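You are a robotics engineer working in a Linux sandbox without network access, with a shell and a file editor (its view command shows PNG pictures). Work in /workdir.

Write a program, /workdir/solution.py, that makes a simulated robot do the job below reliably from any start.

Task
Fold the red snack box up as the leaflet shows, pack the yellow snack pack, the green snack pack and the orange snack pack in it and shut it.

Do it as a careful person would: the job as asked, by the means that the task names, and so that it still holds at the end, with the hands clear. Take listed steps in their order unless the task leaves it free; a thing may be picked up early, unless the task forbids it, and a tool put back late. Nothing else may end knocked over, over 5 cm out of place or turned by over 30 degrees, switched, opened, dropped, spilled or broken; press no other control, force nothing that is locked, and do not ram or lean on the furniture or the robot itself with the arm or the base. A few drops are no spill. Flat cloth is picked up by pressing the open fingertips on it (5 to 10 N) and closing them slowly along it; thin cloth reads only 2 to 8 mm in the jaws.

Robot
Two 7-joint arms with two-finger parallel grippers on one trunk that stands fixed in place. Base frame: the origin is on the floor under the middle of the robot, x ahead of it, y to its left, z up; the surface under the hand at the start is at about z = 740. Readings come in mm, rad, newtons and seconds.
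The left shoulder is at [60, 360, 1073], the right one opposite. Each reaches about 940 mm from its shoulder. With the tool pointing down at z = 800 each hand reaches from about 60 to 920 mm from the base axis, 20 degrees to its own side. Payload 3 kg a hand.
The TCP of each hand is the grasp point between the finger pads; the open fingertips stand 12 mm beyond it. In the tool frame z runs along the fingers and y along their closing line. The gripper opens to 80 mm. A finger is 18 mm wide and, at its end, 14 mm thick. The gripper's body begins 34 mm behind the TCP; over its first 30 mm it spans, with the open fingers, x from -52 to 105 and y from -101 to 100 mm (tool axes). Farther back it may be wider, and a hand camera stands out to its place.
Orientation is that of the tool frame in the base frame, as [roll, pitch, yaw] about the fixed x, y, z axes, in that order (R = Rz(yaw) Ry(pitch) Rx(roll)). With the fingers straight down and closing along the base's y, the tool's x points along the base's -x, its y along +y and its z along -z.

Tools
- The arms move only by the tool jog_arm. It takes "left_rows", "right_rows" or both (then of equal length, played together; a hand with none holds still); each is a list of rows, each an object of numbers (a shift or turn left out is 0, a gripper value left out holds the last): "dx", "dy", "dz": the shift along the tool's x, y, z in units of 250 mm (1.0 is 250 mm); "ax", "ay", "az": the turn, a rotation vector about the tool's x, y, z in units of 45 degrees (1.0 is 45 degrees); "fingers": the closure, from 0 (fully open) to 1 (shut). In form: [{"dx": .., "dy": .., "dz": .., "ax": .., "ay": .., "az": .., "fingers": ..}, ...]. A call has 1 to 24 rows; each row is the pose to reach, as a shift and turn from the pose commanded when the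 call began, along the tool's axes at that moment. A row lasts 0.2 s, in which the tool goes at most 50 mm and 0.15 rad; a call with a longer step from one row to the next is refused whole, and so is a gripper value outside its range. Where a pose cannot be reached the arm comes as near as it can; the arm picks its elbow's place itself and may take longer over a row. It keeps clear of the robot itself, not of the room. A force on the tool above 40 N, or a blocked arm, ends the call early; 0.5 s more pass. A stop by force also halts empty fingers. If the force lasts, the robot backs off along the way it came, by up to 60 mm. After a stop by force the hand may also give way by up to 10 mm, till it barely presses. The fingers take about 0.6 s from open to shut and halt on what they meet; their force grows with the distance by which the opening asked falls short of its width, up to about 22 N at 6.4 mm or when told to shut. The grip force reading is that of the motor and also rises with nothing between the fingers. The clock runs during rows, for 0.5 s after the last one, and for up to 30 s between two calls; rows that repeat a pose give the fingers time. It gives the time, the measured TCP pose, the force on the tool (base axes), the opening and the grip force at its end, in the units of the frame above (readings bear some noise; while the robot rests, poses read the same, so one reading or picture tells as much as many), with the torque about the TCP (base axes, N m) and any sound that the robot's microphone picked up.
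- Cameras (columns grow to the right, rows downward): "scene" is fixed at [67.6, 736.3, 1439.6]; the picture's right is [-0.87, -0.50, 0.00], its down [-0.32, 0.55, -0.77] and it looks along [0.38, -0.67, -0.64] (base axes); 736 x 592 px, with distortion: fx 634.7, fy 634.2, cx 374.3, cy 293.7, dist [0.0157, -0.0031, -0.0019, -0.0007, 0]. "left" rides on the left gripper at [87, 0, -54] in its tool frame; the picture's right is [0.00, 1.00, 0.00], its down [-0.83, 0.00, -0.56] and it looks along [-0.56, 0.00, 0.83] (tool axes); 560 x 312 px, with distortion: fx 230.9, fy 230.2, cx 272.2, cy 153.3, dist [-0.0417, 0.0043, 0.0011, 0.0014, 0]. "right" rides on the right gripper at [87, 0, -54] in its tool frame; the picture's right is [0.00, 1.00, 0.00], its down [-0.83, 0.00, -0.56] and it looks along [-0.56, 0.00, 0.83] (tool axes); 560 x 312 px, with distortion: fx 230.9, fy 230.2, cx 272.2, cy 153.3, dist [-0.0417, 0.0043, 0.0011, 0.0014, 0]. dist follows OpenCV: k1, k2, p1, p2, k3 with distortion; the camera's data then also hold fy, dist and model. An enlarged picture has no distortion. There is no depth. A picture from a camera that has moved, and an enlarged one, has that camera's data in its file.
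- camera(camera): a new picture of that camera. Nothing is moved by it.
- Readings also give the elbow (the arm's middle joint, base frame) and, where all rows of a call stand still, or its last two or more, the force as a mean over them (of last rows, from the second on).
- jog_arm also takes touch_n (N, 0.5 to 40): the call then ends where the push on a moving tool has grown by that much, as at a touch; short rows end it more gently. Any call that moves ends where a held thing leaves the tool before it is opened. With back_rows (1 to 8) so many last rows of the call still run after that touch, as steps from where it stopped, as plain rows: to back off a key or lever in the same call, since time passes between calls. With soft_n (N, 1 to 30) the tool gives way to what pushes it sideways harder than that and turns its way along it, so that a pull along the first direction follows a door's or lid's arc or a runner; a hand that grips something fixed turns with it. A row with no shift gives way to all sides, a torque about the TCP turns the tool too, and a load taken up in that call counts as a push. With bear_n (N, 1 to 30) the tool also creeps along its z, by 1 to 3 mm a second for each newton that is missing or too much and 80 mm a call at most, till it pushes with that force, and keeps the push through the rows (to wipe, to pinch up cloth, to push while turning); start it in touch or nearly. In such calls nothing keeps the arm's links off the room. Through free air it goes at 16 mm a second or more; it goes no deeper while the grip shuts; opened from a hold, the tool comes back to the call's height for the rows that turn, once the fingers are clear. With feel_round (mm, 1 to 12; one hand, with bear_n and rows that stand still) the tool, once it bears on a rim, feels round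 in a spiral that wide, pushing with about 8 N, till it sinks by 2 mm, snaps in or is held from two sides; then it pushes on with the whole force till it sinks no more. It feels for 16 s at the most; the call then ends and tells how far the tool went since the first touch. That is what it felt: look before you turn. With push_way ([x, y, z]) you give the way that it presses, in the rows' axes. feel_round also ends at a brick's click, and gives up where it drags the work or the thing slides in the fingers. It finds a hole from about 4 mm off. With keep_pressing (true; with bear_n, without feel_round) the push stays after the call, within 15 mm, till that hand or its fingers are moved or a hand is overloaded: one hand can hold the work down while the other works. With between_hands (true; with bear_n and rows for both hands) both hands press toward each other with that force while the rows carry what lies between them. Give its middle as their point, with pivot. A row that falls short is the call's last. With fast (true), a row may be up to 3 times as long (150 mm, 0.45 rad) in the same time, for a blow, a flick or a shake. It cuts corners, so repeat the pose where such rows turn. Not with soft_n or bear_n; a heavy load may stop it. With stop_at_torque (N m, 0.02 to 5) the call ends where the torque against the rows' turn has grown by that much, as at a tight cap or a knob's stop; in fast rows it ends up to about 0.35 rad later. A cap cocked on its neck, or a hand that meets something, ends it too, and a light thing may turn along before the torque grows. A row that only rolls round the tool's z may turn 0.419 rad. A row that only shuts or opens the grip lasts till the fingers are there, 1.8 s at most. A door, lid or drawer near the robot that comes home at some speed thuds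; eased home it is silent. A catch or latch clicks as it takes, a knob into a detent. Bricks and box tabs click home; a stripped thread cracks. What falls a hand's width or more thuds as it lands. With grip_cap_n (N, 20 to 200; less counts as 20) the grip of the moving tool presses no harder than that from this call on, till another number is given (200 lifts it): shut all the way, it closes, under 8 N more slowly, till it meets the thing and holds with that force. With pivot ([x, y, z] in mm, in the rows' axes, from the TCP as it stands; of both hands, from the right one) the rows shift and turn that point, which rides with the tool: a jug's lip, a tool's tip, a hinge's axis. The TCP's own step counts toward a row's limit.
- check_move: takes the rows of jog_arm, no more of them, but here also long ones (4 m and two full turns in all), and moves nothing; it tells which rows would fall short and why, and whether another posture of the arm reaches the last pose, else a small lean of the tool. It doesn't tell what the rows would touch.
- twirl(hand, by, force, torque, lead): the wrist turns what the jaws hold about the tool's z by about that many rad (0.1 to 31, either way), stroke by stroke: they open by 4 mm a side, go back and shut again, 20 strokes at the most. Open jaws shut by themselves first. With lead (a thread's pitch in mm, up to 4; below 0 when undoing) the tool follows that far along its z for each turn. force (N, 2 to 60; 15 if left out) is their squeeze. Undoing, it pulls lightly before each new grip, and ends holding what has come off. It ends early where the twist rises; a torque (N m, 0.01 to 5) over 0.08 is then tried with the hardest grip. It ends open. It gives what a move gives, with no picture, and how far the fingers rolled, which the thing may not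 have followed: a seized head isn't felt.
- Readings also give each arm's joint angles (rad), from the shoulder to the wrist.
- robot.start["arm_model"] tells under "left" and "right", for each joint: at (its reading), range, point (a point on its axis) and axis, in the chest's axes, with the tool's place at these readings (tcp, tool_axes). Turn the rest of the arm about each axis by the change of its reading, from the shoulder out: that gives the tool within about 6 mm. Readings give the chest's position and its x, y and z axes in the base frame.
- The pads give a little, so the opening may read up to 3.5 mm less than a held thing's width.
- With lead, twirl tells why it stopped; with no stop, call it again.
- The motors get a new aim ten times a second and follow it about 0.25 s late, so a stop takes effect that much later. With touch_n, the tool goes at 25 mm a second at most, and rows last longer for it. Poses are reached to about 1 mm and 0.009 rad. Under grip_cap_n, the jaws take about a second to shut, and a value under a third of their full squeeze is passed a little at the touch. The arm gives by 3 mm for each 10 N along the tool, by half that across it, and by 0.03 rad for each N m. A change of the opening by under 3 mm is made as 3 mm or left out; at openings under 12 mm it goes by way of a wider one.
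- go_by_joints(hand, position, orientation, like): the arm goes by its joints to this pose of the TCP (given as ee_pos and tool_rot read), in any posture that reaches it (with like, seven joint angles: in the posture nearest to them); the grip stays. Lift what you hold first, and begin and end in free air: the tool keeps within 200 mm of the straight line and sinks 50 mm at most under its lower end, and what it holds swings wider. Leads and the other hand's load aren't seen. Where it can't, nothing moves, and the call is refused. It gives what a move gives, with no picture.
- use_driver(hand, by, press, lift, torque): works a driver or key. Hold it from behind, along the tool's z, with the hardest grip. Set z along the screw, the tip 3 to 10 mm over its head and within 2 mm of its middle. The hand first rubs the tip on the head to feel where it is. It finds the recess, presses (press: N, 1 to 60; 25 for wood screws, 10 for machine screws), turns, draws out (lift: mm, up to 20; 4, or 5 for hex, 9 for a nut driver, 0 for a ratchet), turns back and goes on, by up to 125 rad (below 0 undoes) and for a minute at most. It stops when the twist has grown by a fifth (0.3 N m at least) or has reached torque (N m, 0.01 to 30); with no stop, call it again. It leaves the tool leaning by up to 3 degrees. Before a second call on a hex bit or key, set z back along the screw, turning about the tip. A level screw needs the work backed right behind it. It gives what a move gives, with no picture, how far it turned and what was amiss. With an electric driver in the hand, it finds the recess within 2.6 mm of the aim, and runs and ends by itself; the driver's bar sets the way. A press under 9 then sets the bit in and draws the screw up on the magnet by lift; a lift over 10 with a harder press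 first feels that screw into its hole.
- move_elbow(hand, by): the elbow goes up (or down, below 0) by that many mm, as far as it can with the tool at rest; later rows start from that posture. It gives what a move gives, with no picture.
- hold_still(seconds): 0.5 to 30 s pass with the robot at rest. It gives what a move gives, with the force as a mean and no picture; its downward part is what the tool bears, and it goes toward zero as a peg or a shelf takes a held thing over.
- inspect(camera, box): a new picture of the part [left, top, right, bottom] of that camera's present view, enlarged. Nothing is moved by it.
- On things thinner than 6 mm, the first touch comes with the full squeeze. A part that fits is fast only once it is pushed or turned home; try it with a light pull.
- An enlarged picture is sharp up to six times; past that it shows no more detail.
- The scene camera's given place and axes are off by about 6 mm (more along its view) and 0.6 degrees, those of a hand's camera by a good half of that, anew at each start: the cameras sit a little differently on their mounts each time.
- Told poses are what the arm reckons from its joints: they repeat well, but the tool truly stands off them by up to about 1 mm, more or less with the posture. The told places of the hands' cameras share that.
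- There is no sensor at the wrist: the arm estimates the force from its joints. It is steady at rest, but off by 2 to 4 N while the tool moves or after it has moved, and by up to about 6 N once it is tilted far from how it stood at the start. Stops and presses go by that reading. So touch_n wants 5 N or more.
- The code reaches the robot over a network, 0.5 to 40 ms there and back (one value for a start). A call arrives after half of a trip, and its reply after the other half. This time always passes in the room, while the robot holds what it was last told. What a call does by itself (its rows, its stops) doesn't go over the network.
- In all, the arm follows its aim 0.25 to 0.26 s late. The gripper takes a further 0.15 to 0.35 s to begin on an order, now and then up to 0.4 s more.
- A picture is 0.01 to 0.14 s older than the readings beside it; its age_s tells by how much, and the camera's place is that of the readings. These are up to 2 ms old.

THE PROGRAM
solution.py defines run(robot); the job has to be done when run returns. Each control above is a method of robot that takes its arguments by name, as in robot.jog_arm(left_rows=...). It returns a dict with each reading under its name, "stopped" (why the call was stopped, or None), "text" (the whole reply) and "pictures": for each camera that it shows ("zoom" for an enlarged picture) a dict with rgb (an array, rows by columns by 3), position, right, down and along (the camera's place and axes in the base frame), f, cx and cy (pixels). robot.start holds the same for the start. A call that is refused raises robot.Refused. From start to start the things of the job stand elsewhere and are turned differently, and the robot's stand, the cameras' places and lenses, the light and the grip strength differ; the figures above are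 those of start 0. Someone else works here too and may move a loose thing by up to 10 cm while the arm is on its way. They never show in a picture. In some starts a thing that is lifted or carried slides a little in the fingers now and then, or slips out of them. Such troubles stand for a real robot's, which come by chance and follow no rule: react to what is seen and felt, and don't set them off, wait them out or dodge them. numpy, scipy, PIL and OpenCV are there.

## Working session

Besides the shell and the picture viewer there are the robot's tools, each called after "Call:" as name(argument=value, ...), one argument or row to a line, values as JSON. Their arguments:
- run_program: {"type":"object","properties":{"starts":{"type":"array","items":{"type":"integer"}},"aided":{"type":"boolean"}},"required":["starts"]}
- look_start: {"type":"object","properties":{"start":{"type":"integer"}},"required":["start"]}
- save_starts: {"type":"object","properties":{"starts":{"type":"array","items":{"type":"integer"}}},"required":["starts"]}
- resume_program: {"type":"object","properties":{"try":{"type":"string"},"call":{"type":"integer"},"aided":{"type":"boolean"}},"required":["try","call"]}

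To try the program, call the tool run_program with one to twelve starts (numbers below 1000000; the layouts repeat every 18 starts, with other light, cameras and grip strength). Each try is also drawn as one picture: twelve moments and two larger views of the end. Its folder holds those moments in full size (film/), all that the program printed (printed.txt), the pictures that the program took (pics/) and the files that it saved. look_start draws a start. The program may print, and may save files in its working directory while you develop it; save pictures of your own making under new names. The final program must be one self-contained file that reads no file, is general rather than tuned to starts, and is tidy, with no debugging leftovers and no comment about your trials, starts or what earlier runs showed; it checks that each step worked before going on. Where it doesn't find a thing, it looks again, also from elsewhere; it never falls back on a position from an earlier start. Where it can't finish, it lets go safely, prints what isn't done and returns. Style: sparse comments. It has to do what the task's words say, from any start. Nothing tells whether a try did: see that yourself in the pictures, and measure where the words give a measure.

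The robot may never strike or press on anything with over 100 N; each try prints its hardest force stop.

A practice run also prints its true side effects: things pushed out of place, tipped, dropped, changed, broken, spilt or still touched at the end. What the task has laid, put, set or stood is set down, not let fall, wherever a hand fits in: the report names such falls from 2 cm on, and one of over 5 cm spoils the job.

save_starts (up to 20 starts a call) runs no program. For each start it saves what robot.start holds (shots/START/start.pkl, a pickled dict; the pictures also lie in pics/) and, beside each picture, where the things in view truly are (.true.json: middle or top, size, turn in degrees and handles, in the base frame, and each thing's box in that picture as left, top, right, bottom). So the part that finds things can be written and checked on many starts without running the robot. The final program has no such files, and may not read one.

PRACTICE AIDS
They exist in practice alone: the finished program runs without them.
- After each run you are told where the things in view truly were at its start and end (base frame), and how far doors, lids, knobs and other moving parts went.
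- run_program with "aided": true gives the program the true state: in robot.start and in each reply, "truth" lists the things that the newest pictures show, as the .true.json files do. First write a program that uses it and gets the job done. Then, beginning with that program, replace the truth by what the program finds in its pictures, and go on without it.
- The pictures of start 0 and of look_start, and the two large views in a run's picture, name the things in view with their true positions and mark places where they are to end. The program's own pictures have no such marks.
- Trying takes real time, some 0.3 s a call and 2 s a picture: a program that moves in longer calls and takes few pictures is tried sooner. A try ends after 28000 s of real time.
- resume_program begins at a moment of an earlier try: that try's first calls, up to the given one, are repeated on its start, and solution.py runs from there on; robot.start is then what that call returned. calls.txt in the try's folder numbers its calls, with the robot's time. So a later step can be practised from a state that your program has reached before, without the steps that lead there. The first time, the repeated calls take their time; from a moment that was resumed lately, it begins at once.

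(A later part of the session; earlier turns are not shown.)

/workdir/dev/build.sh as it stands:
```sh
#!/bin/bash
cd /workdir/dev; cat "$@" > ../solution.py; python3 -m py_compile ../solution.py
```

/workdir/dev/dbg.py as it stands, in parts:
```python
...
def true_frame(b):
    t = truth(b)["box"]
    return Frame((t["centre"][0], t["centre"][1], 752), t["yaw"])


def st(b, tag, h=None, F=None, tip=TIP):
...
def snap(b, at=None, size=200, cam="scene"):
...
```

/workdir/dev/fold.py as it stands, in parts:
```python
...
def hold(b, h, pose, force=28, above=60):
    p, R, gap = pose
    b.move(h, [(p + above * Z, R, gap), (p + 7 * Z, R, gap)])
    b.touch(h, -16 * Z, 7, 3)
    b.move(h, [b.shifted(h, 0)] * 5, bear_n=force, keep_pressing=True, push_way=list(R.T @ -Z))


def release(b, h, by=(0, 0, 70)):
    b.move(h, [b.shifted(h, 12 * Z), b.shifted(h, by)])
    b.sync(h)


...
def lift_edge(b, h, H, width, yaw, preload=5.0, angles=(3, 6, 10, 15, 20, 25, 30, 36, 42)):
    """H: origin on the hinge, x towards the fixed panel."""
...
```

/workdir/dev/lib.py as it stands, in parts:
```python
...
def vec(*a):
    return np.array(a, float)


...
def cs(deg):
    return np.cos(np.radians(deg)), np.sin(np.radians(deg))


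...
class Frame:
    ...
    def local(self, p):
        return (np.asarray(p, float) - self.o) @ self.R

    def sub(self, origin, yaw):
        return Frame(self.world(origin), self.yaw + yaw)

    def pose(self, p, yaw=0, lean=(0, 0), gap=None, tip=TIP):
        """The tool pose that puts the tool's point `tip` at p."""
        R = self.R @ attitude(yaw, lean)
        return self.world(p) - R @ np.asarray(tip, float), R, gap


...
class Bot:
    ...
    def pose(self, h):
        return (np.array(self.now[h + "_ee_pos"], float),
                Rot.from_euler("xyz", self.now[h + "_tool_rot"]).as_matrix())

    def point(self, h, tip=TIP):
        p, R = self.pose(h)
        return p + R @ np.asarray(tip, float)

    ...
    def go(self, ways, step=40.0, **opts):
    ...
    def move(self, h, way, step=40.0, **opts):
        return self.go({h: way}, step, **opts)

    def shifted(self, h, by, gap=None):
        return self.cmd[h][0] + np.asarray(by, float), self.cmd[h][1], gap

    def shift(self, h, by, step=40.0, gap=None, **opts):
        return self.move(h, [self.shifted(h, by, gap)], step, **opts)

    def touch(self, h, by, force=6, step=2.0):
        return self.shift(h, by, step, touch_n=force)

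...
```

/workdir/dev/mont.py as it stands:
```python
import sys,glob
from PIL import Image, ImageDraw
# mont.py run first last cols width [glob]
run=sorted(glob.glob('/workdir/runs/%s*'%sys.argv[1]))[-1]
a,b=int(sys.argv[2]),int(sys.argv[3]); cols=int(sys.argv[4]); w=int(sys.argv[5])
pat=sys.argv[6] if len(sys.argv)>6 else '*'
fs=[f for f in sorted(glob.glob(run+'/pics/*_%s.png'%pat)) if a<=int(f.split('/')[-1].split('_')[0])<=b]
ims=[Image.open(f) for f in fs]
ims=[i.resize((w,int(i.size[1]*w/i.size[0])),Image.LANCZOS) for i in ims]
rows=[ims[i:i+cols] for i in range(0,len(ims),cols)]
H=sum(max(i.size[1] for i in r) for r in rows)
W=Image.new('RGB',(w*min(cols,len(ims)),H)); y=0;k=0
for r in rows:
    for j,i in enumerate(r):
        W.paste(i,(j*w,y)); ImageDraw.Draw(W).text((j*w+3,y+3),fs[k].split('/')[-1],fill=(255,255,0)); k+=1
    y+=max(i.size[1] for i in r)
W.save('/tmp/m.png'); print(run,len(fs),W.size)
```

Call:
resume_program(
  try="016_start4",
  call=78,
  aided=true,
)

```text
start 4: the program ran to its end; ended at 175 s after 25 calls; force stops 0; side effects: order is still touched; order front is still touched; order inner is still touched; order right side is still touched; picture: runs/018_start4/film.png
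truly, at the start (base frame, mm): red snack box middle [495.0, 63.0, 753.0], turned 0.0 degrees; yellow snack pack middle [547.0, -252.0, 762.0], turned 86.0 degrees; red snack box inside top [495.0, 65.0, 755.0], turned 0.0 degrees; green snack pack middle [651.0, -264.0, 762.0], turned 78.0 degrees; orange snack pack middle [365.0, -304.0, 762.0], turned 155.0 degrees; red snack box left side middle [384.0, 63.0, 753.0], turned to 0.0 degrees (shut 90.0, open 0.0); order box board middle [495.0, 70.0, 746.0], turned -90.0 degrees; red snack box left back ear middle [384.0, 179.0, 753.0], turned to 0.0 degrees (shut 90.0, open 0.0); red snack box left front ear middle [384.0, -54.0, 753.0], turned to -0.0 degrees (shut 90.0, open 0.0); red snack box inner wall middle [495.0, -108.0, 753.0], turned to 0.0 degrees (shut 90.0, open 0.0); red snack box back wall middle [495.0, 180.0, 753.0], turned to -0.0 degrees (shut 90.0, open 0.0); red snack box front wall middle [495.0, -53.0, 753.0], turned to -0.0 degrees (shut 90.0, open 0.0); red snack box wall top middle [495.0, -81.0, 753.0], turned to -0.0 degrees (shut 90.0, open 0.0); red snack box right side middle [606.0, 64.0, 753.0], turned to 0.0 degrees (shut 90.0, open 0.0); red snack box left lid wing middle [394.0, 294.0, 753.0], turned to 0.0 degrees (shut 90.0, open 0.0); red snack box right back ear middle [606.0, 179.0, 753.0], turned to 0.0 degrees (shut 90.0, open 0.0)
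truly, at the end (base frame, mm): red snack box middle [462.0, 82.0, 753.0], turned -2.0 degrees; red snack box inside top [462.0, 84.0, 755.0], turned -2.0 degrees; green snack pack middle [651.0, -264.0, 762.0], turned 78.0 degrees; orange snack pack middle [365.0, -304.0, 762.0], turned 155.0 degrees; red snack box wall top middle [459.0, -8.0, 804.0], turned to 71.9 degrees (shut 90.0, open 0.0); red snack box inner wall middle [460.0, 19.0, 809.0], turned to 11.1 degrees (shut 90.0, open 0.0); red snack box front wall middle [459.0, -10.0, 778.0], turned to 88.0 degrees (shut 90.0, open 0.0); order box board middle [495.0, 70.0, 746.0], turned -90.0 degrees; red snack box back wall middle [465.0, 199.0, 753.0], turned to 0.0 degrees (shut 90.0, open 0.0); red snack box left front ear middle [391.0, 13.0, 783.0], turned to 125.3 degrees (shut 90.0, open 0.0); red snack box right front ear middle [527.0, 8.0, 783.0], turned to 124.0 degrees (shut 90.0, open 0.0); red snack box right back ear middle [530.0, 175.0, 783.0], turned to 76.4 degrees (shut 90.0, open 0.0); red snack box left back ear middle [399.0, 180.0, 783.0], turned to 73.9 degrees (shut 90.0, open 0.0); red snack box right side middle [553.0, 79.0, 778.0], turned to 78.1 degrees (shut 90.0, open 0.0); red snack box left side middle [370.0, 85.0, 778.0], turned to 77.6 degrees (shut 90.0, open 0.0); red snack box lid middle [469.0, 310.0, 753.0], turned to -0.0 degrees (shut 90.0, open 0.0)
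truly, parts that move: red snack box left side turns from 90 (shut) to 0 (open) degrees: 0 at the start, 0 to 77.6 on the way, 77.6 at the end; red snack box left back ear turns from 90 (shut) to 0 (open) degrees: 0 at the start, 0 to 73.9 on the way, 73.9 at the end; red snack box left front ear turns from 90 (shut) to 0 (open) degrees: -0 at the start, -0 to 125.3 on the way, 125.3 at the end; red snack box inner wall turns from 90 (shut) to 0 (open) degrees: 0 at the start, 0 to 14.1 on the way, 11.1 at the end; red snack box back wall turns from 90 (shut) to 0 (open) degrees: -0 at the start, -0 to 0.3 on the way, 0 at the end; red snack box front wall turns from 90 (shut) to 0 (open) degrees: -0 at the start, -1.2 to 88 on the way, 88 at the end; red snack box wall top turns from 90 (shut) to 0 (open) degrees: -0 at the start, -0 to 72.3 on the way, 71.9 at the end; red snack box right side turns from 90 (shut) to 0 (open) degrees: 0 at the start, 0 to 78.1 on the way, 78.1 at the end
in t=164 [   0.1 -207.7    0.5] F[-1.8 -8.1  1.7] box 461,82,753 y-2 t0 nS=70 fS=71 nFE=74 fFE=77 nBE=74 fBE=76
up t=166 [   0.3 -191.1   48.2] F[ 0.7 -6.9  0.6] box 461,82,753 y-2 t0 nS=70 fS=71 nFE=74 fFE=77 nBE=74 fBE=76 FW=14 WT=16 IW=14
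lean t=168 [  -0.1 -174.7   52. ] F[-1.4 -3.5  0.4] box 461,82,753 y-2 t0 nS=70 fS=71 nFE=74 fFE=77 nBE=74 fBE=76 FW=11 IW=13
open t=169 [   0.2 -143.4   66. ] F[ 0.3 -3.3  0.1] box 461,82,753 y-2 t0 nS=70 fS=71 nFE=74 fFE=77 nBE=74 fBE=76 FW=15 WT=59 IW=14
(-125, 74) t=170 [  -0.1 -125.6   74.3] F[-1.6 -3.7  0.6] box 461,82,753 y-2 t0 nS=70 fS=71 nFE=74 fFE=77 nBE=74 fBE=76 FW=26 WT=64 IW=13
(-100, 80) t=172 [  -0.  -100.3   80.1] F[-1.1 -3.6  0.9] box 461,82,753 y-2 t0 nS=70 fS=71 nFE=74 fFE=77 nBE=74 fBE=76 FW=44 WT=68 IW=12
(-80, 78) t=173 [  0.1 -80.2  78.1] F[-0.1 -2.   0.5] box 462,82,753 y-2 t0 nS=70 fS=71 nFE=78 fFE=77 nBE=74 fBE=76 FW=57 WT=72 IW=11
(-60, 70) t=174 [  0.1 -59.8  72.1] F[-2.3 -1.2  6.7] box 462,82,753 y-2 t0 nS=71 fS=72 nFE=102 fFE=101 nBE=74 fBE=76 FW=73 WT=72 IW=11
(-46, 60) t=175 [  0.2 -46.2  64.3] F[-2.2 -2.6 11.7] box 462,82,753 y-2 t0 nS=78 fS=78 nFE=125 fFE=124 nBE=74 fBE=76 FW=88 WT=72 IW=11
```

```bash
cd /workdir; ls runs/018_start4/pics; python3 dev/mont.py 018 0 999 3 520
```

```text
104_zoom.json
104_zoom.png
114_right.json
114_right.png
116_right.json
116_right.png
119_right.json
119_right.png
121_right.json
121_right.png
123_right.json
123_right.png
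125_right.json
125_right.png
127_right.json
127_right.png
129_right.json
129_right.png
130_scene.json
130_scene.png
131_zoom.json
131_zoom.png
/workdir/runs/018_start4 11 (1560, 1412)
```

View /tmp/m.png

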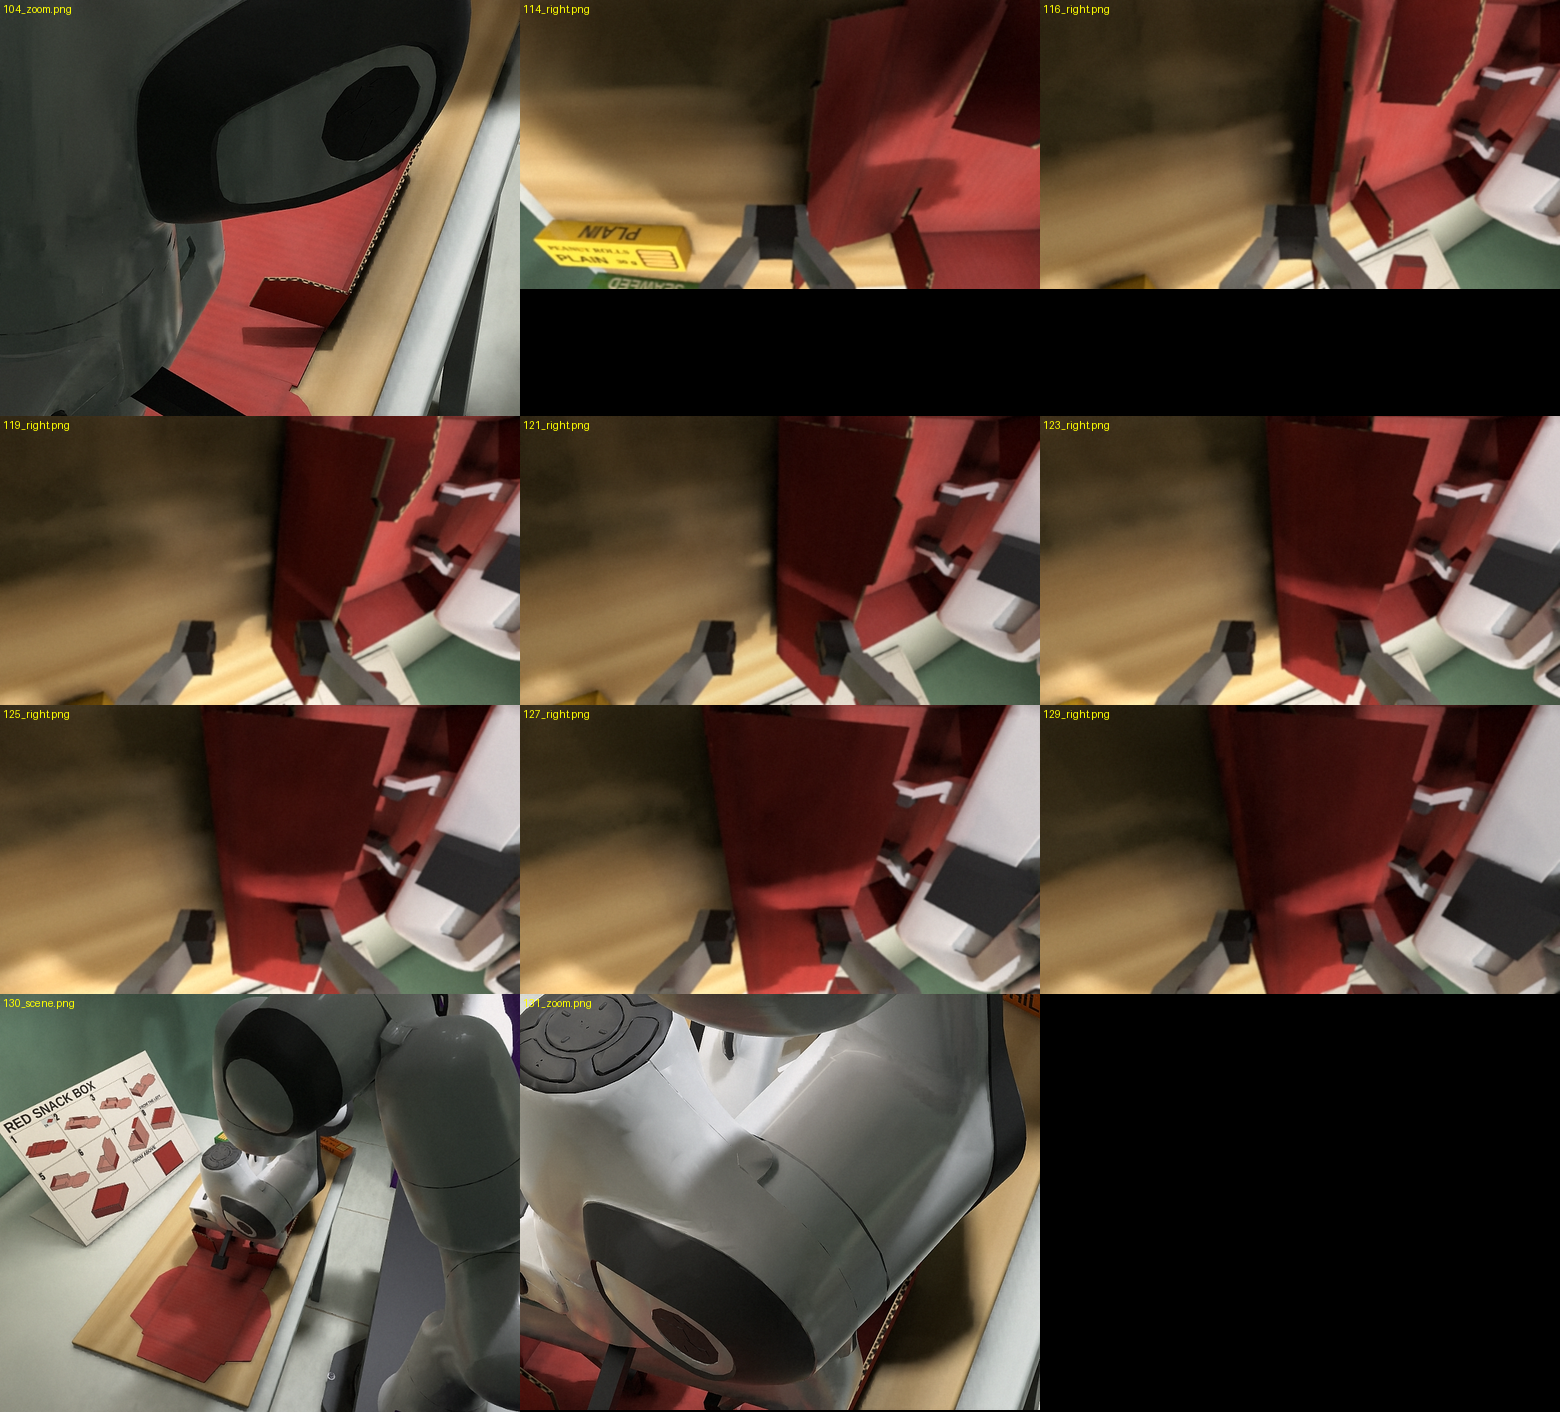

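```bash
cd /workdir/dev
cat > e4.py <<'EOF'

def run(robot):
    b = Bot(robot)
    F = true_frame(b)
    b.go({"left": [F.pose((0, 120, 150), -90, (0, 8), 0)], "right": [F.pose((0, -215, 100), 0, gap=0)]})
    hold(b, "left", F.pose((0, 50, 4.5), -90, (0, 8), 40), above=80)
    h = "right"
    at = lambda v, z, lean=0, g=0: F.pose((0, v, z), 0, (0, lean), g, (0, g / 2 + 14, 12))
    b.move(h, [at(-202, 70), at(-202, 6)])
    b.touch(h, -12 * Z)
    z0 = F.local(b.point(h))[2]
    b.move(h, [at(-200, z0 + 0.3), at(-190, z0 + 0.1)], 2.5); st(b, "in", h, F)
    def arc(a, g=0):
        r = np.interp(a, (0, 20, 30, 40, 50, 60, 75), (98.7, 99.5, 99.5, 98, 94, 90, 88))
        return at(-91.3 - r * cs(a)[0], z0 + r * cs(a)[1], -min(30, a), g)
    for angles in ((2, 4, 7, 10, 14, 18), (22, 26, 30), (35, 40, 45), (50, 55)):
        b.move(h, [arc(a) for a in angles])
        st(b, "arc %d" % angles[-1], h, F)
    snap(b, cam="right")
    gap = 38
    C = (0, gap / 2 + 14, 12)
    b.move(h, [b.shifted(h, 0, gap)] * 2)
    snap(b, cam="right"); st(b, "open", h, F, C)
    b.move(h, [arc(a, gap) for a in (72, 78, 84, 90)])
    snap(b, cam="right"); st(b, "90", h, F, C)
    for way in ([(-75, 86)], [(-62, 79)], [(-53, 70)], [(-48, 62)]):
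        b.move(h, [at(*p, -30, gap) for p in way], 7)
        snap(b, cam="right"); st(b, "%s" % (way[-1],), h, F, C)
    release(b, "left"); st(b, "released", h, F, C)
    b.move("left", [F.pose((0, 70, 75), 90 - 180, (0, 30), 80)])
    snap(b, cam="left")
    B = lambda z, lean, g, v=-92.8: F.pose((0, v, z), 0, (0, lean), g, (0, -g / 2, 12))
    for p in ((32, -15, 38), (30, 0, 38), (18, 0, 34)):
        b.move(h, [B(*p)], 5)
        snap(b, cam="right"); st(b, "%s" % (p,), h, F)
    for g in (24, 16, 0):
        p, R, _ = B(16, 0, max(g, 9))
        b.move(h, [(p, R, g)] * 3, 5)
        snap(b, cam="right"); st(b, "gap %.1f" % b.now["right_opening"], h, F)
    b.move(h, [b.shifted(h, 0, 30)] * 3)
    b.shift(h, 80 * Z)
    snap(b, cam="right"); st(b, "end", h, F)
EOF
./build.sh lib.py dbg.py fold.py e4.py
```

```text
(no output)
```

Call:
resume_program(
  try="016_start4",
  call=78,
  aided=true,
)

```text
start 4: the program ran to its end; ended at 190 s after 42 calls; force stops 5, the hardest at 56 N; side effects: none; picture: runs/019_start4/film.png
truly, at the start (base frame, mm): red snack box middle [495.0, 63.0, 753.0], turned 0.0 degrees; yellow snack pack middle [547.0, -252.0, 762.0], turned 86.0 degrees; red snack box inside top [495.0, 65.0, 755.0], turned 0.0 degrees; green snack pack middle [651.0, -264.0, 762.0], turned 78.0 degrees; orange snack pack middle [365.0, -304.0, 762.0], turned 155.0 degrees; red snack box left side middle [384.0, 63.0, 753.0], turned to 0.0 degrees (shut 90.0, open 0.0); order box board middle [495.0, 70.0, 746.0], turned -90.0 degrees; red snack box left back ear middle [384.0, 179.0, 753.0], turned to 0.0 degrees (shut 90.0, open 0.0); red snack box left front ear middle [384.0, -54.0, 753.0], turned to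 -0.0 degrees (shut 90.0, open 0.0); red snack box inner wall middle [495.0, -108.0, 753.0], turned to 0.0 degrees (shut 90.0, open 0.0); red snack box back wall middle [495.0, 180.0, 753.0], turned to -0.0 degrees (shut 90.0, open 0.0); red snack box front wall middle [495.0, -53.0, 753.0], turned to -0.0 degrees (shut 90.0, open 0.0); red snack box wall top middle [495.0, -81.0, 753.0], turned to -0.0 degrees (shut 90.0, open 0.0); red snack box right side middle [606.0, 64.0, 753.0], turned to 0.0 degrees (shut 90.0, open 0.0); red snack box left lid wing middle [394.0, 294.0, 753.0], turned to 0.0 degrees (shut 90.0, open 0.0); red snack box right back ear middle [606.0, 179.0, 753.0], turned to 0.0 degrees (shut 90.0, open 0.0)
truly, at the end (base frame, mm): red snack box middle [468.0, 117.0, 753.0], turned -1.0 degrees; yellow snack pack middle [547.0, -252.0, 762.0], turned 86.0 degrees; red snack box inside top [468.0, 119.0, 755.0], turned -1.0 degrees; green snack pack middle [651.0, -264.0, 762.0], turned 78.0 degrees; red snack box inner wall middle [466.0, 10.0, 825.0], turned to 1.5 degrees (shut 90.0, open 0.0); red snack box wall top middle [465.0, 1.0, 799.0], turned to 47.4 degrees (shut 90.0, open 0.0); red snack box left back ear middle [402.0, 215.0, 785.0], turned to 73.5 degrees (shut 90.0, open 0.0); red snack box right back ear middle [538.0, 211.0, 785.0], turned to 76.0 degrees (shut 90.0, open 0.0); red snack box left side middle [374.0, 120.0, 777.0], turned to 72.5 degrees (shut 90.0, open 0.0); red snack box back wall middle [471.0, 234.0, 753.0], turned to -0.0 degrees (shut 90.0, open 0.0); red snack box front wall middle [466.0, 13.0, 775.0], turned to 58.8 degrees (shut 90.0, open 0.0); red snack box right side middle [562.0, 115.0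, 777.0], turned to 73.1 degrees (shut 90.0, open 0.0); red snack box left front ear middle [400.0, 27.0, 786.0], turned to 81.8 degrees (shut 90.0, open 0.0); red snack box right front ear middle [532.0, 24.0, 785.0], turned to 82.1 degrees (shut 90.0, open 0.0); order box board middle [495.0, 70.0, 746.0], turned -90.0 degrees; red snack box lid middle [473.0, 345.0, 753.0], turned to 0.0 degrees (shut 90.0, open 0.0)
truly, parts that move: red snack box left side turns from 90 (shut) to 0 (open) degrees: 0 at the start, 0 to 86.3 on the way, 72.5 at the end; red snack box left back ear turns from 90 (shut) to 0 (open) degrees: 0 at the start, 0 to 73.9 on the way, 73.5 at the end; red snack box left front ear turns from 90 (shut) to 0 (open) degrees: -0 at the start, -0 to 146.9 on the way, 81.8 at the end; red snack box inner wall turns from 90 (shut) to 0 (open) degrees: 0 at the start, 0 to 12.9 on the way, 1.5 at the end; red snack box back wall turns from 90 (shut) to 0 (open) degrees: -0 at the start, -0 to 0.3 on the way, -0 at the end; red snack box front wall turns from 90 (shut) to 0 (open) degrees: -0 at the start, -1.2 to 105 on the way, 58.8 at the end; red snack box wall top turns from 90 (shut) to 0 (open) degrees: -0 at the start, -0 to 83.2 on the way, 47.4 at the end; red snack box right side turns from 90 (shut) to 0 (open) degrees: 0 at the start, 0 to 86.4 on the way, 73.1 at the end
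2,753 y-2 t0 nS=68 fS=69 nFE=106 fFE=107 nBE=74 fBE=76 FW=96 WT=8 IW=6
(-62, 79) t=174 [  0.9 -62.6  80.3] F[-1.  -3.7  2.7] box 461,82,753 y-2 t0 nS=67 fS=68 nFE=117 fFE=120 nBE=74 fBE=76 FW=99 WT=18 IW=12
(-53, 70) t=174 [  0.8 -53.3  71.8] F[-2.7 -3.6  4.6] box 461,82,753 y-2 t0 nS=66 fS=67 nFE=122 fFE=123 nBE=74 fBE=76 FW=100 WT=35 IW=13
(-48, 62) t=176 [  0.9 -48.2  66.2] F[-2.5 -0.8 11.8] box 461,82,753 y-2 t0 nS=67 fS=67 nFE=136 fFE=136 nBE=74 fBE=76 FW=104 WT=45 IW=12
released t=177 [  0.8 -47.8  65.7] F[-2.  -0.7 11.1] box 461,82,753 y-2 t0 nS=67 fS=67 nFE=138 fFE=138 nBE=74 fBE=76 FW=104 WT=47 IW=12
   ! t=178.8 right off by [ 2.1  0.2 13.6] F [ -8.5 -10.5  35. ]
(32, -15, 38) t=179 [  2.2 -73.9  50.6] F[ -8.5 -10.5  35. ] box 463,83,753 y-2 t0 nS=70 fS=70 nFE=147 fFE=147 nBE=74 fBE=76 FW=105 WT=53 IW=10
   ! t=179.7 stopped in row 2 (right hand): the force on the tool passed its limit at 56 N (the readings are from after the stop); the commanded pose is now the measured one
(30, 0, 38) t=180 [  3.4 -70.7  53.7] F[ 0.1 -1.1  5.5] box 464,89,753 y-2 t0 nS=69 fS=69 nFE=140 fFE=140 nBE=74 fBE=76 FW=103 WT=52 IW=10
   ! t=181.2 stopped in row 5 (right hand): the force on the tool passed its limit at 46 N (the readings are from after the stop); the commanded pose is now the measured one
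(18, 0, 34) t=181 [  5.4 -69.5  56.5] F[-0.1  0.5  6.3] box 465,91,753 y-1 t0 nS=71 fS=71 nFE=134 fFE=135 nBE=74 fBE=76 FW=100 WT=54 IW=10
   ! t=182.8 stopped in row 6 (right hand): the force on the tool passed its limit at 48 N (the readings are from after the stop); the commanded pose is now the measured one
gap 24.4 t=183 [  6.4 -66.6  58.7] F[-0.3 -0.7  6.3] box 466,90,753 y-1 t0 nS=73 fS=73 nFE=131 fFE=131 nBE=74 fBE=76 FW=99 WT=56 IW=10
   ! t=184.4 stopped in row 6 (right hand): the force on the tool passed its limit at 48 N (the readings are from after the stop); the commanded pose is now the measured one
gap 29.6 t=184 [  7.2 -65.5  58.9] F[-1.6 -1.   7.3] box 467,95,753 y-1 t0 nS=74 fS=74 nFE=128 fFE=130 nBE=74 fBE=76 FW=98 WT=56 IW=10
   ! t=186.4 stopped in row 8 (right hand): the force on the tool passed its limit at 49 N (the readings are from after the stop); the commanded pose is now the measured one
gap 6.7 t=186 [  7.5 -70.7  54.3] F[-0.3 -0.6  5.1] box 467,85,753 y-1 t0 nS=86 fS=86 nFE=116 fFE=115 nBE=74 fBE=76 FW=88 WT=83 IW=6
end t=190 [  6.9 -72.5 130.3] F[-0.3  0.2 -1.2] box 468,117,753 y-1 t0 nS=72 fS=73 nFE=82 fFE=82 nBE=74 fBE=76 FW=59 WT=47
```

```bash
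cd /workdir; cat runs/019_start4/printed.txt | cut -c1-170 | head -12; cat runs/019_start4/calls.txt | tail -42 | tr '\n' ';'; python3 dev/mont.py 019 110 999 3 440 '[lr]*t'
```

```text
in t=164 [   0.8 -208.     0.5] F[-0.6 -9.1  2.1] box 461,81,753 y-2 t0 nS=70 fS=71 nFE=74 fFE=77 nBE=74 fBE=76
arc 18 t=165 [   0.6 -201.4   27.1] F[-2.2 -4.2 -0.3] box 461,82,753 y-2 t0 nS=70 fS=71 nFE=74 fFE=77 nBE=74 fBE=76 FW=10 WT=8 IW=7
arc 30 t=166 [   0.6 -191.1   43.6] F[-0.7 -4.6 -0.4] box 461,82,753 y-2 t0 nS=70 fS=71 nFE=74 fFE=77 nBE=74 fBE=76 FW=18 WT=12 IW=11
arc 45 t=168 [   0.9 -172.3   61.5] F[-1.2 -3.2 -0.1] box 461,82,753 y-2 t0 nS=70 fS=71 nFE=74 fFE=77 nBE=74 fBE=76 FW=36 WT=10 IW=9
arc 55 t=168 [   0.4 -156.9   68.8] F[-0.3 -3.3  0.4] box 461,82,753 y-2 t0 nS=70 fS=71 nFE=74 fFE=77 nBE=74 fBE=76 FW=47 WT=10 IW=8
open t=170 [   0.8 -128.3   85.2] F[-1.  -2.  -1.2] box 461,82,753 y-2 t0 nS=69 fS=71 nFE=77 fFE=78 nBE=74 fBE=76 FW=61 WT=8 IW=7
90 t=171 [  0.4 -91.6  88.4] F[-1.4 -2.4 -0.4] box 461,82,753 y-2 t0 nS=68 fS=69 nFE=88 fFE=88 nBE=74 fBE=76 FW=86 WT=7 IW=6
(-75, 86) t=172 [  0.7 -75.9  86.2] F[ 0.1 -2.5  0.2] box 461,82,753 y-2 t0 nS=68 fS=69 nFE=106 fFE=107 nBE=74 fBE=76 FW=96 WT=8 IW=6
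(-62, 79) t=174 [  0.9 -62.6  80.3] F[-1.  -3.7  2.7] box 461,82,753 y-2 t0 nS=67 fS=68 nFE=117 fFE=120 nBE=74 fBE=76 FW=99 WT=18 IW=12
(-53, 70) t=174 [  0.8 -53.3  71.8] F[-2.7 -3.6  4.6] box 461,82,753 y-2 t0 nS=66 fS=67 nFE=122 fFE=123 nBE=74 fBE=76 FW=100 WT=35 IW=13
(-48, 62) t=176 [  0.9 -48.2  66.2] F[-2.5 -0.8 11.8] box 461,82,753 y-2 t0 nS=67 fS=67 nFE=136 fFE=136 nBE=74 fBE=76 FW=104 WT=45 IW=12
released t=177 [  0.8 -47.8  65.7] F[-2.  -0.7 11.1] box 461,82,753 y-2 t0 nS=67 fS=67 nFE=138 fFE=138 nBE=74 fBE=76 FW=104 WT=47 IW=12
79 154.7 s jog_arm;80 156.2 s jog_arm;81 157.7 s jog_arm;82 159.2 s jog_arm;83 160.3 s jog_arm;84 161.8 s jog_arm;85 163.5 s jog_arm;86 165.3 s jog_arm;87 166.4 s jog_arm;88 167.5 s jog_arm;89 168.4 s jog_arm;90 168.4 s camera;91 170.0 s jog_arm;92 170.0 s camera;93 171.3 s jog_arm;94 171.3 s camera;95 172.4 s jog_arm;96 172.4 s camera;97 173.6 s jog_arm;98 173.6 s camera;99 174.5 s jog_arm;100 174.5 s camera;101 175.5 s jog_arm;102 175.5 s camera;103 176.6 s jog_arm;104 177.9 s jog_arm;105 177.9 s camera;106 178.8 s jog_arm;107 178.8 s camera;108 179.7 s jog_arm;109 179.7 s camera;110 181.2 s jog_arm;111 181.2 s camera;112 182.8 s jog_arm;113 182.8 s camera;114 184.4 s jog_arm;115 184.5 s camera;116 186.4 s jog_arm;117 186.4 s camera;118 189.2 s jog_arm;119 190.2 s jog_arm;120 190.2 s camera;/workdir/runs/019_start4 15 (1320, 1225)
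```

View /tmp/m.png

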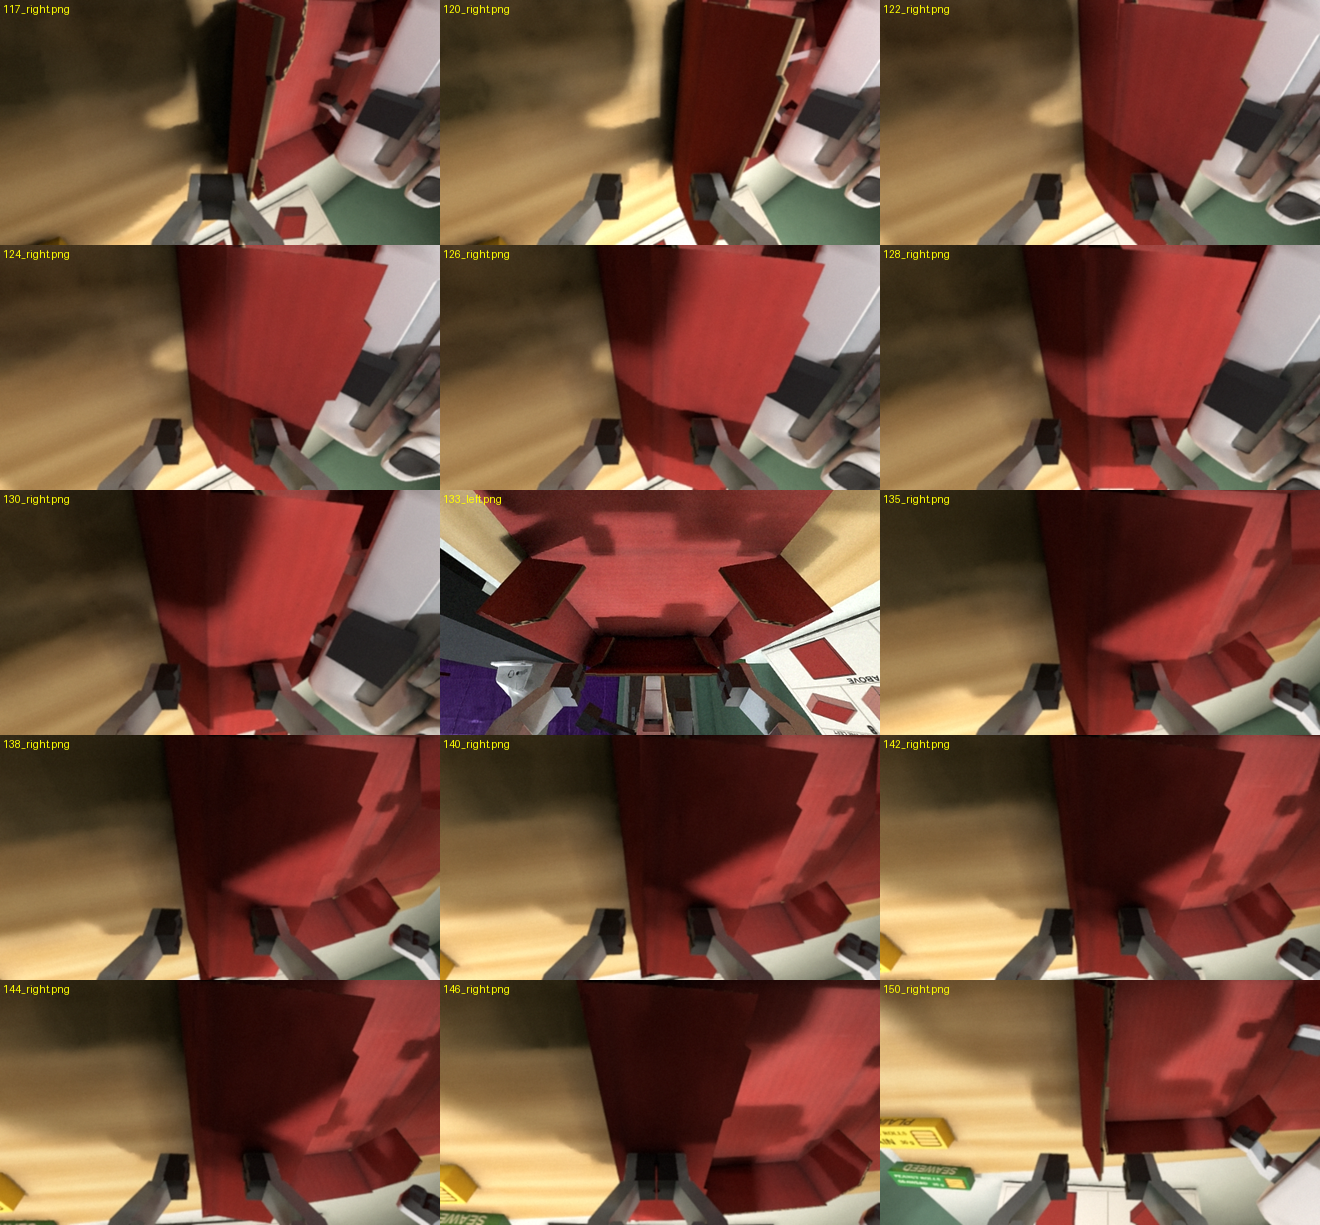

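```bash
cd /workdir
tail -22 runs/015_start4/solution.py; head -12 runs/015_start4/calls.txt; cat runs/015_start4/printed.txt | cut -c1-200 | head -14
```

```text
    fold_ear(b, "right", true_frame(b), -1, -1, 90)
    fold_ear(b, "right", true_frame(b), 1, -1, 90)
    release(b, "left")
    F = true_frame(b)
    b.go({"right": [F.pose((0, -150, 100), 90, gap=80)], "left": [F.pose((-120, 130, 100), -90, gap=0)]})
    hold(b, "right", F.pose((0, -170, 3), 90, gap=80), 15)
    fold_ear(b, "left", true_frame(b), -1, 1, -90)
    fold_ear(b, "left", true_frame(b), 1, 1, -90)
    release(b, "right")

def run(robot):
    b = Bot(robot)
    F = true_frame(b); board = truth(b)["board"]["centre"]
    b.go({"right": [F.pose((-150, -200, 150), 90)], "left": [F.pose((0, 0, 150), 0, gap=80)]})
    G = Frame((board[0] - 50, F.o[1] + 30, 752), 0)
    drag(b, "left", F, G); st(b, "dragged %s" % G.o)
    snap(b, G.o, 250)
    fold_sides(b)
    snap(b, G.o, 200)
    fold_ears(b)
    b.go({"right": [G.pose((0, -300, 150), 0)], "left": [G.pose((0, 300, 250), 0)]})
    snap(b, G.o, 200); st(b, "end")
1 3.1 s jog_arm
2 4.7 s jog_arm
3 6.1 s jog_arm
4 8.0 s jog_arm
5 8.9 s jog_arm
6 9.0 s inspect
7 14.3 s jog_arm
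8 15.1 s jog_arm
9 16.2 s jog_arm
10 17.7 s jog_arm
11 19.2 s jog_arm
12 21.5 s jog_arm
dragged [445.  93. 752.] t=9 box 458,82,753 y-2 t0 
in z0=-5.7 t=25 [-46.7  -0.3  -5.5] F[-5.6 -0.9  1. ] box 459,81,753 y-2 t0 
up t=27 [-36.2  -1.1  19.8] F[-9.8 -1.  -2.6] box 461,80,753 y-2 t0 nS=31
free t=29 box 461,80,753 y-2 t0 nS=11
90 t=35 [-12.8  -0.6  34.9] F[-6.5  0.6 -1. ] box 462,80,753 y-2 t0 nS=83
top t=37 [20.6  0.5 22.7] F[-10.2  -0.6  10. ] box 462,80,753 y-2 t0 nS=141 nFE=-12 nBE=-12
rest t=41 box 462,80,753 y-2 t0 nS=72 nFE=-3 nBE=-3
   ! t=42.1 left off by [  0.   -0.6 -11.8] F [ 0.3 -0.6 -0.8]
in z0=0.3 t=54 [-47.1  -0.7   1.2] F[10.4 -1.1 -2.2] box 461,81,753 y-2 t0 nS=72 nFE=-3 nBE=-3
up t=57 [-35.7  -1.5  31. ] F[13.6  0.7  1.2] box 460,82,753 y-2 t0 nS=72 fS=39 nFE=-3 nBE=-3
free t=58 box 460,82,753 y-2 t0 nS=72 fS=15 nFE=-3 nBE=-3
90 t=65 [-10.9  -0.8  35.3] F[ 4.1  1.  -0.6] box 460,82,753 y-2 t0 nS=72 fS=89 nFE=-3 nBE=-3
top t=67 [20.1 -0.3 22.9] F[11.6 -0.7 10.2] box 460,82,753 y-2 t0 nS=72 fS=142 nFE=-3 fFE=-13 nBE=-3 fBE=-13
rest t=71 box 460,82,753 y-2 t0 nS=72 fS=73 nFE=-3 fFE=-4 nBE=-3 fBE=-4
```

```bash
cd /workdir/dev; cat > e5.py <<'EOF'

def overfold(b, h, H, width, yaw, other, lean=(-20, 0), gap=40):
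    def at(a, lean=lean):
        c, s = cs(a)
        r = width - np.interp(a, (10, 70, 110), (0, 2, 7))
        drop = np.interp(a, (10, 25, 70, 110), (6, 10, 8, 0))
        return H.pose((-r * c - 1.5 * s, 0, max(2.5, 1.5 + r * s - 1.5 * c - drop)), yaw, lean, gap, (-9, 0, 10))
    p, R, _ = at(15)
    b.move(h, [(p + H.R @ vec(-12, 0, 60), R, gap), (p + H.R @ vec(-12, 0, 2), R, gap)])
    b.move(h, [at(a) for a in np.arange(15, 91, 7.5)], 7); st(b, "90", h, H)
    b.move(h, [at(a) for a in np.linspace(97, 150, 8)], 7); st(b, "150", h, H)
    for a in (160, 170, 180, 188):
        b.move(h, [at(a)], 7); st(b, "%d" % a, h, H)
    snap(b, cam=h)
    b.move(h, [at(a) for a in np.linspace(180, 60, 9)], 12)
    b.shift(h, H.R @ vec(-10, 0, 60)); st(b, "rest")

def run(robot):
    b = Bot(robot)
    F = true_frame(b)
    b.move("left", [F.pose((45, 0, 100), -180, (20, 0), 80)])
    hold(b, "left", F.pose((45, 0, 5), -180, (20, 0), 80))
    lift_edge(b, "right", true_frame(b).sub((-86.5, 0, 0), 0), 48.5, 90)
    overfold(b, "right", true_frame(b).sub((-86.5, 0, 0), 0), 48.5, 0, "left")
    release(b, "left")
    snap(b, cam="right")
    b.go({"left": [F.pose((0, 130, 100), -90, gap=80)], "right": [F.pose((-100, -130, 100), 90, gap=34)]})
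    snap(b, F.o, 200); st(b, "end")
EOF
./build.sh lib.py dbg.py fold.py e5.py
```

```text
(no output)
```

Call:
resume_program(
  try="016_start4",
  call=6,
  aided=true,
)

```text
start 4: the program ran to its end; ended at 51 s after 25 calls; force stops 2, the hardest at 43 N; side effects: none; picture: runs/020_start4/film.png
truly, at the start (base frame, mm): red snack box middle [495.0, 63.0, 753.0], turned 0.0 degrees; yellow snack pack middle [547.0, -252.0, 762.0], turned 86.0 degrees; red snack box inside top [495.0, 65.0, 755.0], turned 0.0 degrees; green snack pack middle [651.0, -264.0, 762.0], turned 78.0 degrees; orange snack pack middle [365.0, -304.0, 762.0], turned 155.0 degrees; red snack box left side middle [384.0, 63.0, 753.0], turned to 0.0 degrees (shut 90.0, open 0.0); order box board middle [495.0, 70.0, 746.0], turned -90.0 degrees; red snack box left back ear middle [384.0, 179.0, 753.0], turned to 0.0 degrees (shut 90.0, open 0.0); red snack box left front ear middle [384.0, -54.0, 753.0], turned to -0.0 degrees (shut 90.0, open 0.0); red snack box inner wall middle [495.0, -108.0, 753.0], turned to 0.0 degrees (shut 90.0, open 0.0); red snack box back wall middle [495.0, 180.0, 753.0], turned to -0.0 degrees (shut 90.0, open 0.0); red snack box front wall middle [495.0, -53.0, 753.0], turned to -0.0 degrees (shut 90.0, open 0.0); red snack box wall top middle [495.0, -81.0, 753.0], turned to -0.0 degrees (shut 90.0, open 0.0); red snack box right side middle [606.0, 64.0, 753.0], turned to 0.0 degrees (shut 90.0, open 0.0); red snack box left lid wing middle [394.0, 294.0, 753.0], turned to 0.0 degrees (shut 90.0, open 0.0); red snack box right back ear middle [606.0, 179.0, 753.0], turned to 0.0 degrees (shut 90.0, open 0.0)
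truly, at the end (base frame, mm): red snack box middle [467.0, 83.0, 753.0], turned -2.0 degrees; yellow snack pack middle [547.0, -252.0, 762.0], turned 86.0 degrees; red snack box inside top [467.0, 84.0, 755.0], turned -2.0 degrees; green snack pack middle [651.0, -264.0, 762.0], turned 78.0 degrees; orange snack pack middle [365.0, -304.0, 762.0], turned 155.0 degrees; red snack box left front ear middle [358.0, -25.0, 778.0], turned to -38.0 degrees (shut 90.0, open 0.0); red snack box back wall middle [471.0, 199.0, 754.0], turned to 0.0 degrees (shut 90.0, open 0.0); red snack box left back ear middle [367.0, 196.0, 778.0], turned to -37.9 degrees (shut 90.0, open 0.0); red snack box lid middle [474.0, 310.0, 754.0], turned to -0.0 degrees (shut 90.0, open 0.0); red snack box wall top middle [462.0, -61.0, 754.0], turned to -0.0 degrees (shut 90.0, open 0.0); red snack box front wall middle [463.0, -34.0, 754.0], turned to 0.1 degrees (shut 90.0, open 0.0); red snack box left side middle [380.0, 86.0, 778.0], turned to 90.0 degrees (shut 90.0, open 0.0); red snack box inner wall middle [461.0, -89.0, 754.0], turned to -0.0 degrees (shut 90.0, open 0.0); red snack box right back ear middle [581.0, 195.0, 754.0], turned to 0.0 degrees (shut 90.0, open 0.0); red snack box left lid wing middle [373.0, 317.0, 754.0], turned to 0.0 degrees (shut 90.0, open 0.0); red snack box right lid wing middle [576.0, 310.0, 754.0], turned to 0.0 degrees (shut 90.0, open 0.0)
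truly, parts that move: red snack box left side turns from 90 (shut) to 0 (open) degrees: 0 at the start, 0 to 160.1 on the way, 90 at the end; red snack box left back ear turns from 90 (shut) to 0 (open) degrees: 0 at the start, -74.2 to 0 on the way, -37.9 at the end; red snack box left front ear turns from 90 (shut) to 0 (open) degrees: -0 at the start, -74.2 to -0 on the way, -38 at the end; red snack box inner wall turns from 90 (shut) to 0 (open) degrees: 0 at the start, 0 to 0 on the way, -0 at the end; red snack box back wall turns from 90 (shut) to 0 (open) degrees: -0 at the start, -0 to -0 on the way, 0 at the end; red snack box front wall turns from 90 (shut) to 0 (open) degrees: -0 at the start, -0 to 0.1 on the way, 0.1 at the end; red snack box wall top turns from 90 (shut) to 0 (open) degrees: -0 at the start, -0 to -0 on the way, -0 at the end; red snack box right side turns from 90 (shut) to 0 (open) degrees: 0 at the start, 0 to 0.1 on the way, 0.1 at the end
in z0=-5.8 t=26 [-46.5   0.4  -5.6] F[-6.  -1.6  0.2] box 459,81,753 y-2 t0 
up t=29 [-35.4   0.1  20.6] F[-12.1  -0.6   0. ] box 461,81,753 y-2 t0 nS=32
free t=30 box 461,81,753 y-2 t0 nS=12
90 t=37 [-11.8   0.9  36.8] F[-6.6  0.2 -1.6] box 462,81,753 y-2 t0 nS=86
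150 t=39 [22.8  1.4 23.3] F[-13.7  -4.5   9.4] box 462,81,753 y-2 t0 nS=143 nFE=-15 nBE=-15
160 t=40 [25.7  1.4 20. ] F[-15.3  -5.8  16.4] box 462,81,753 y-2 t0 nS=149 nFE=-34 nBE=-34
170 t=41 [29.2  1.3 13.4] F[-10.   -7.4  21.1] box 462,81,753 y-2 t0 nS=160 nFE=-74 nBE=-74
   ! t=41.7 stopped in row 2 (right hand): the force on the tool passed its limit at 41 N (the readings are from after the stop); the commanded pose is now the measured one
180 t=42 [30.2  2.7 15.5] F[-2.5  0.1  5.1] box 464,82,753 y-2 t0 nS=157 nFE=-66 nBE=-66
   ! t=43.1 stopped in row 3 (right hand): the force on the tool passed its limit at 43 N (the readings are from after the stop); the commanded pose is now the measured one
188 t=43 [32.2  4.  16.4] F[-1.8 -0.1  5.4] box 466,83,753 y-2 t0 nS=156 nFE=-63 nBE=-63
rest t=47 box 467,83,753 y-2 t0 nS=90 nFE=-38 nBE=-38
end t=51 box 467,83,753 y-2 t0 nS=90 nFE=-38 nBE=-38
```

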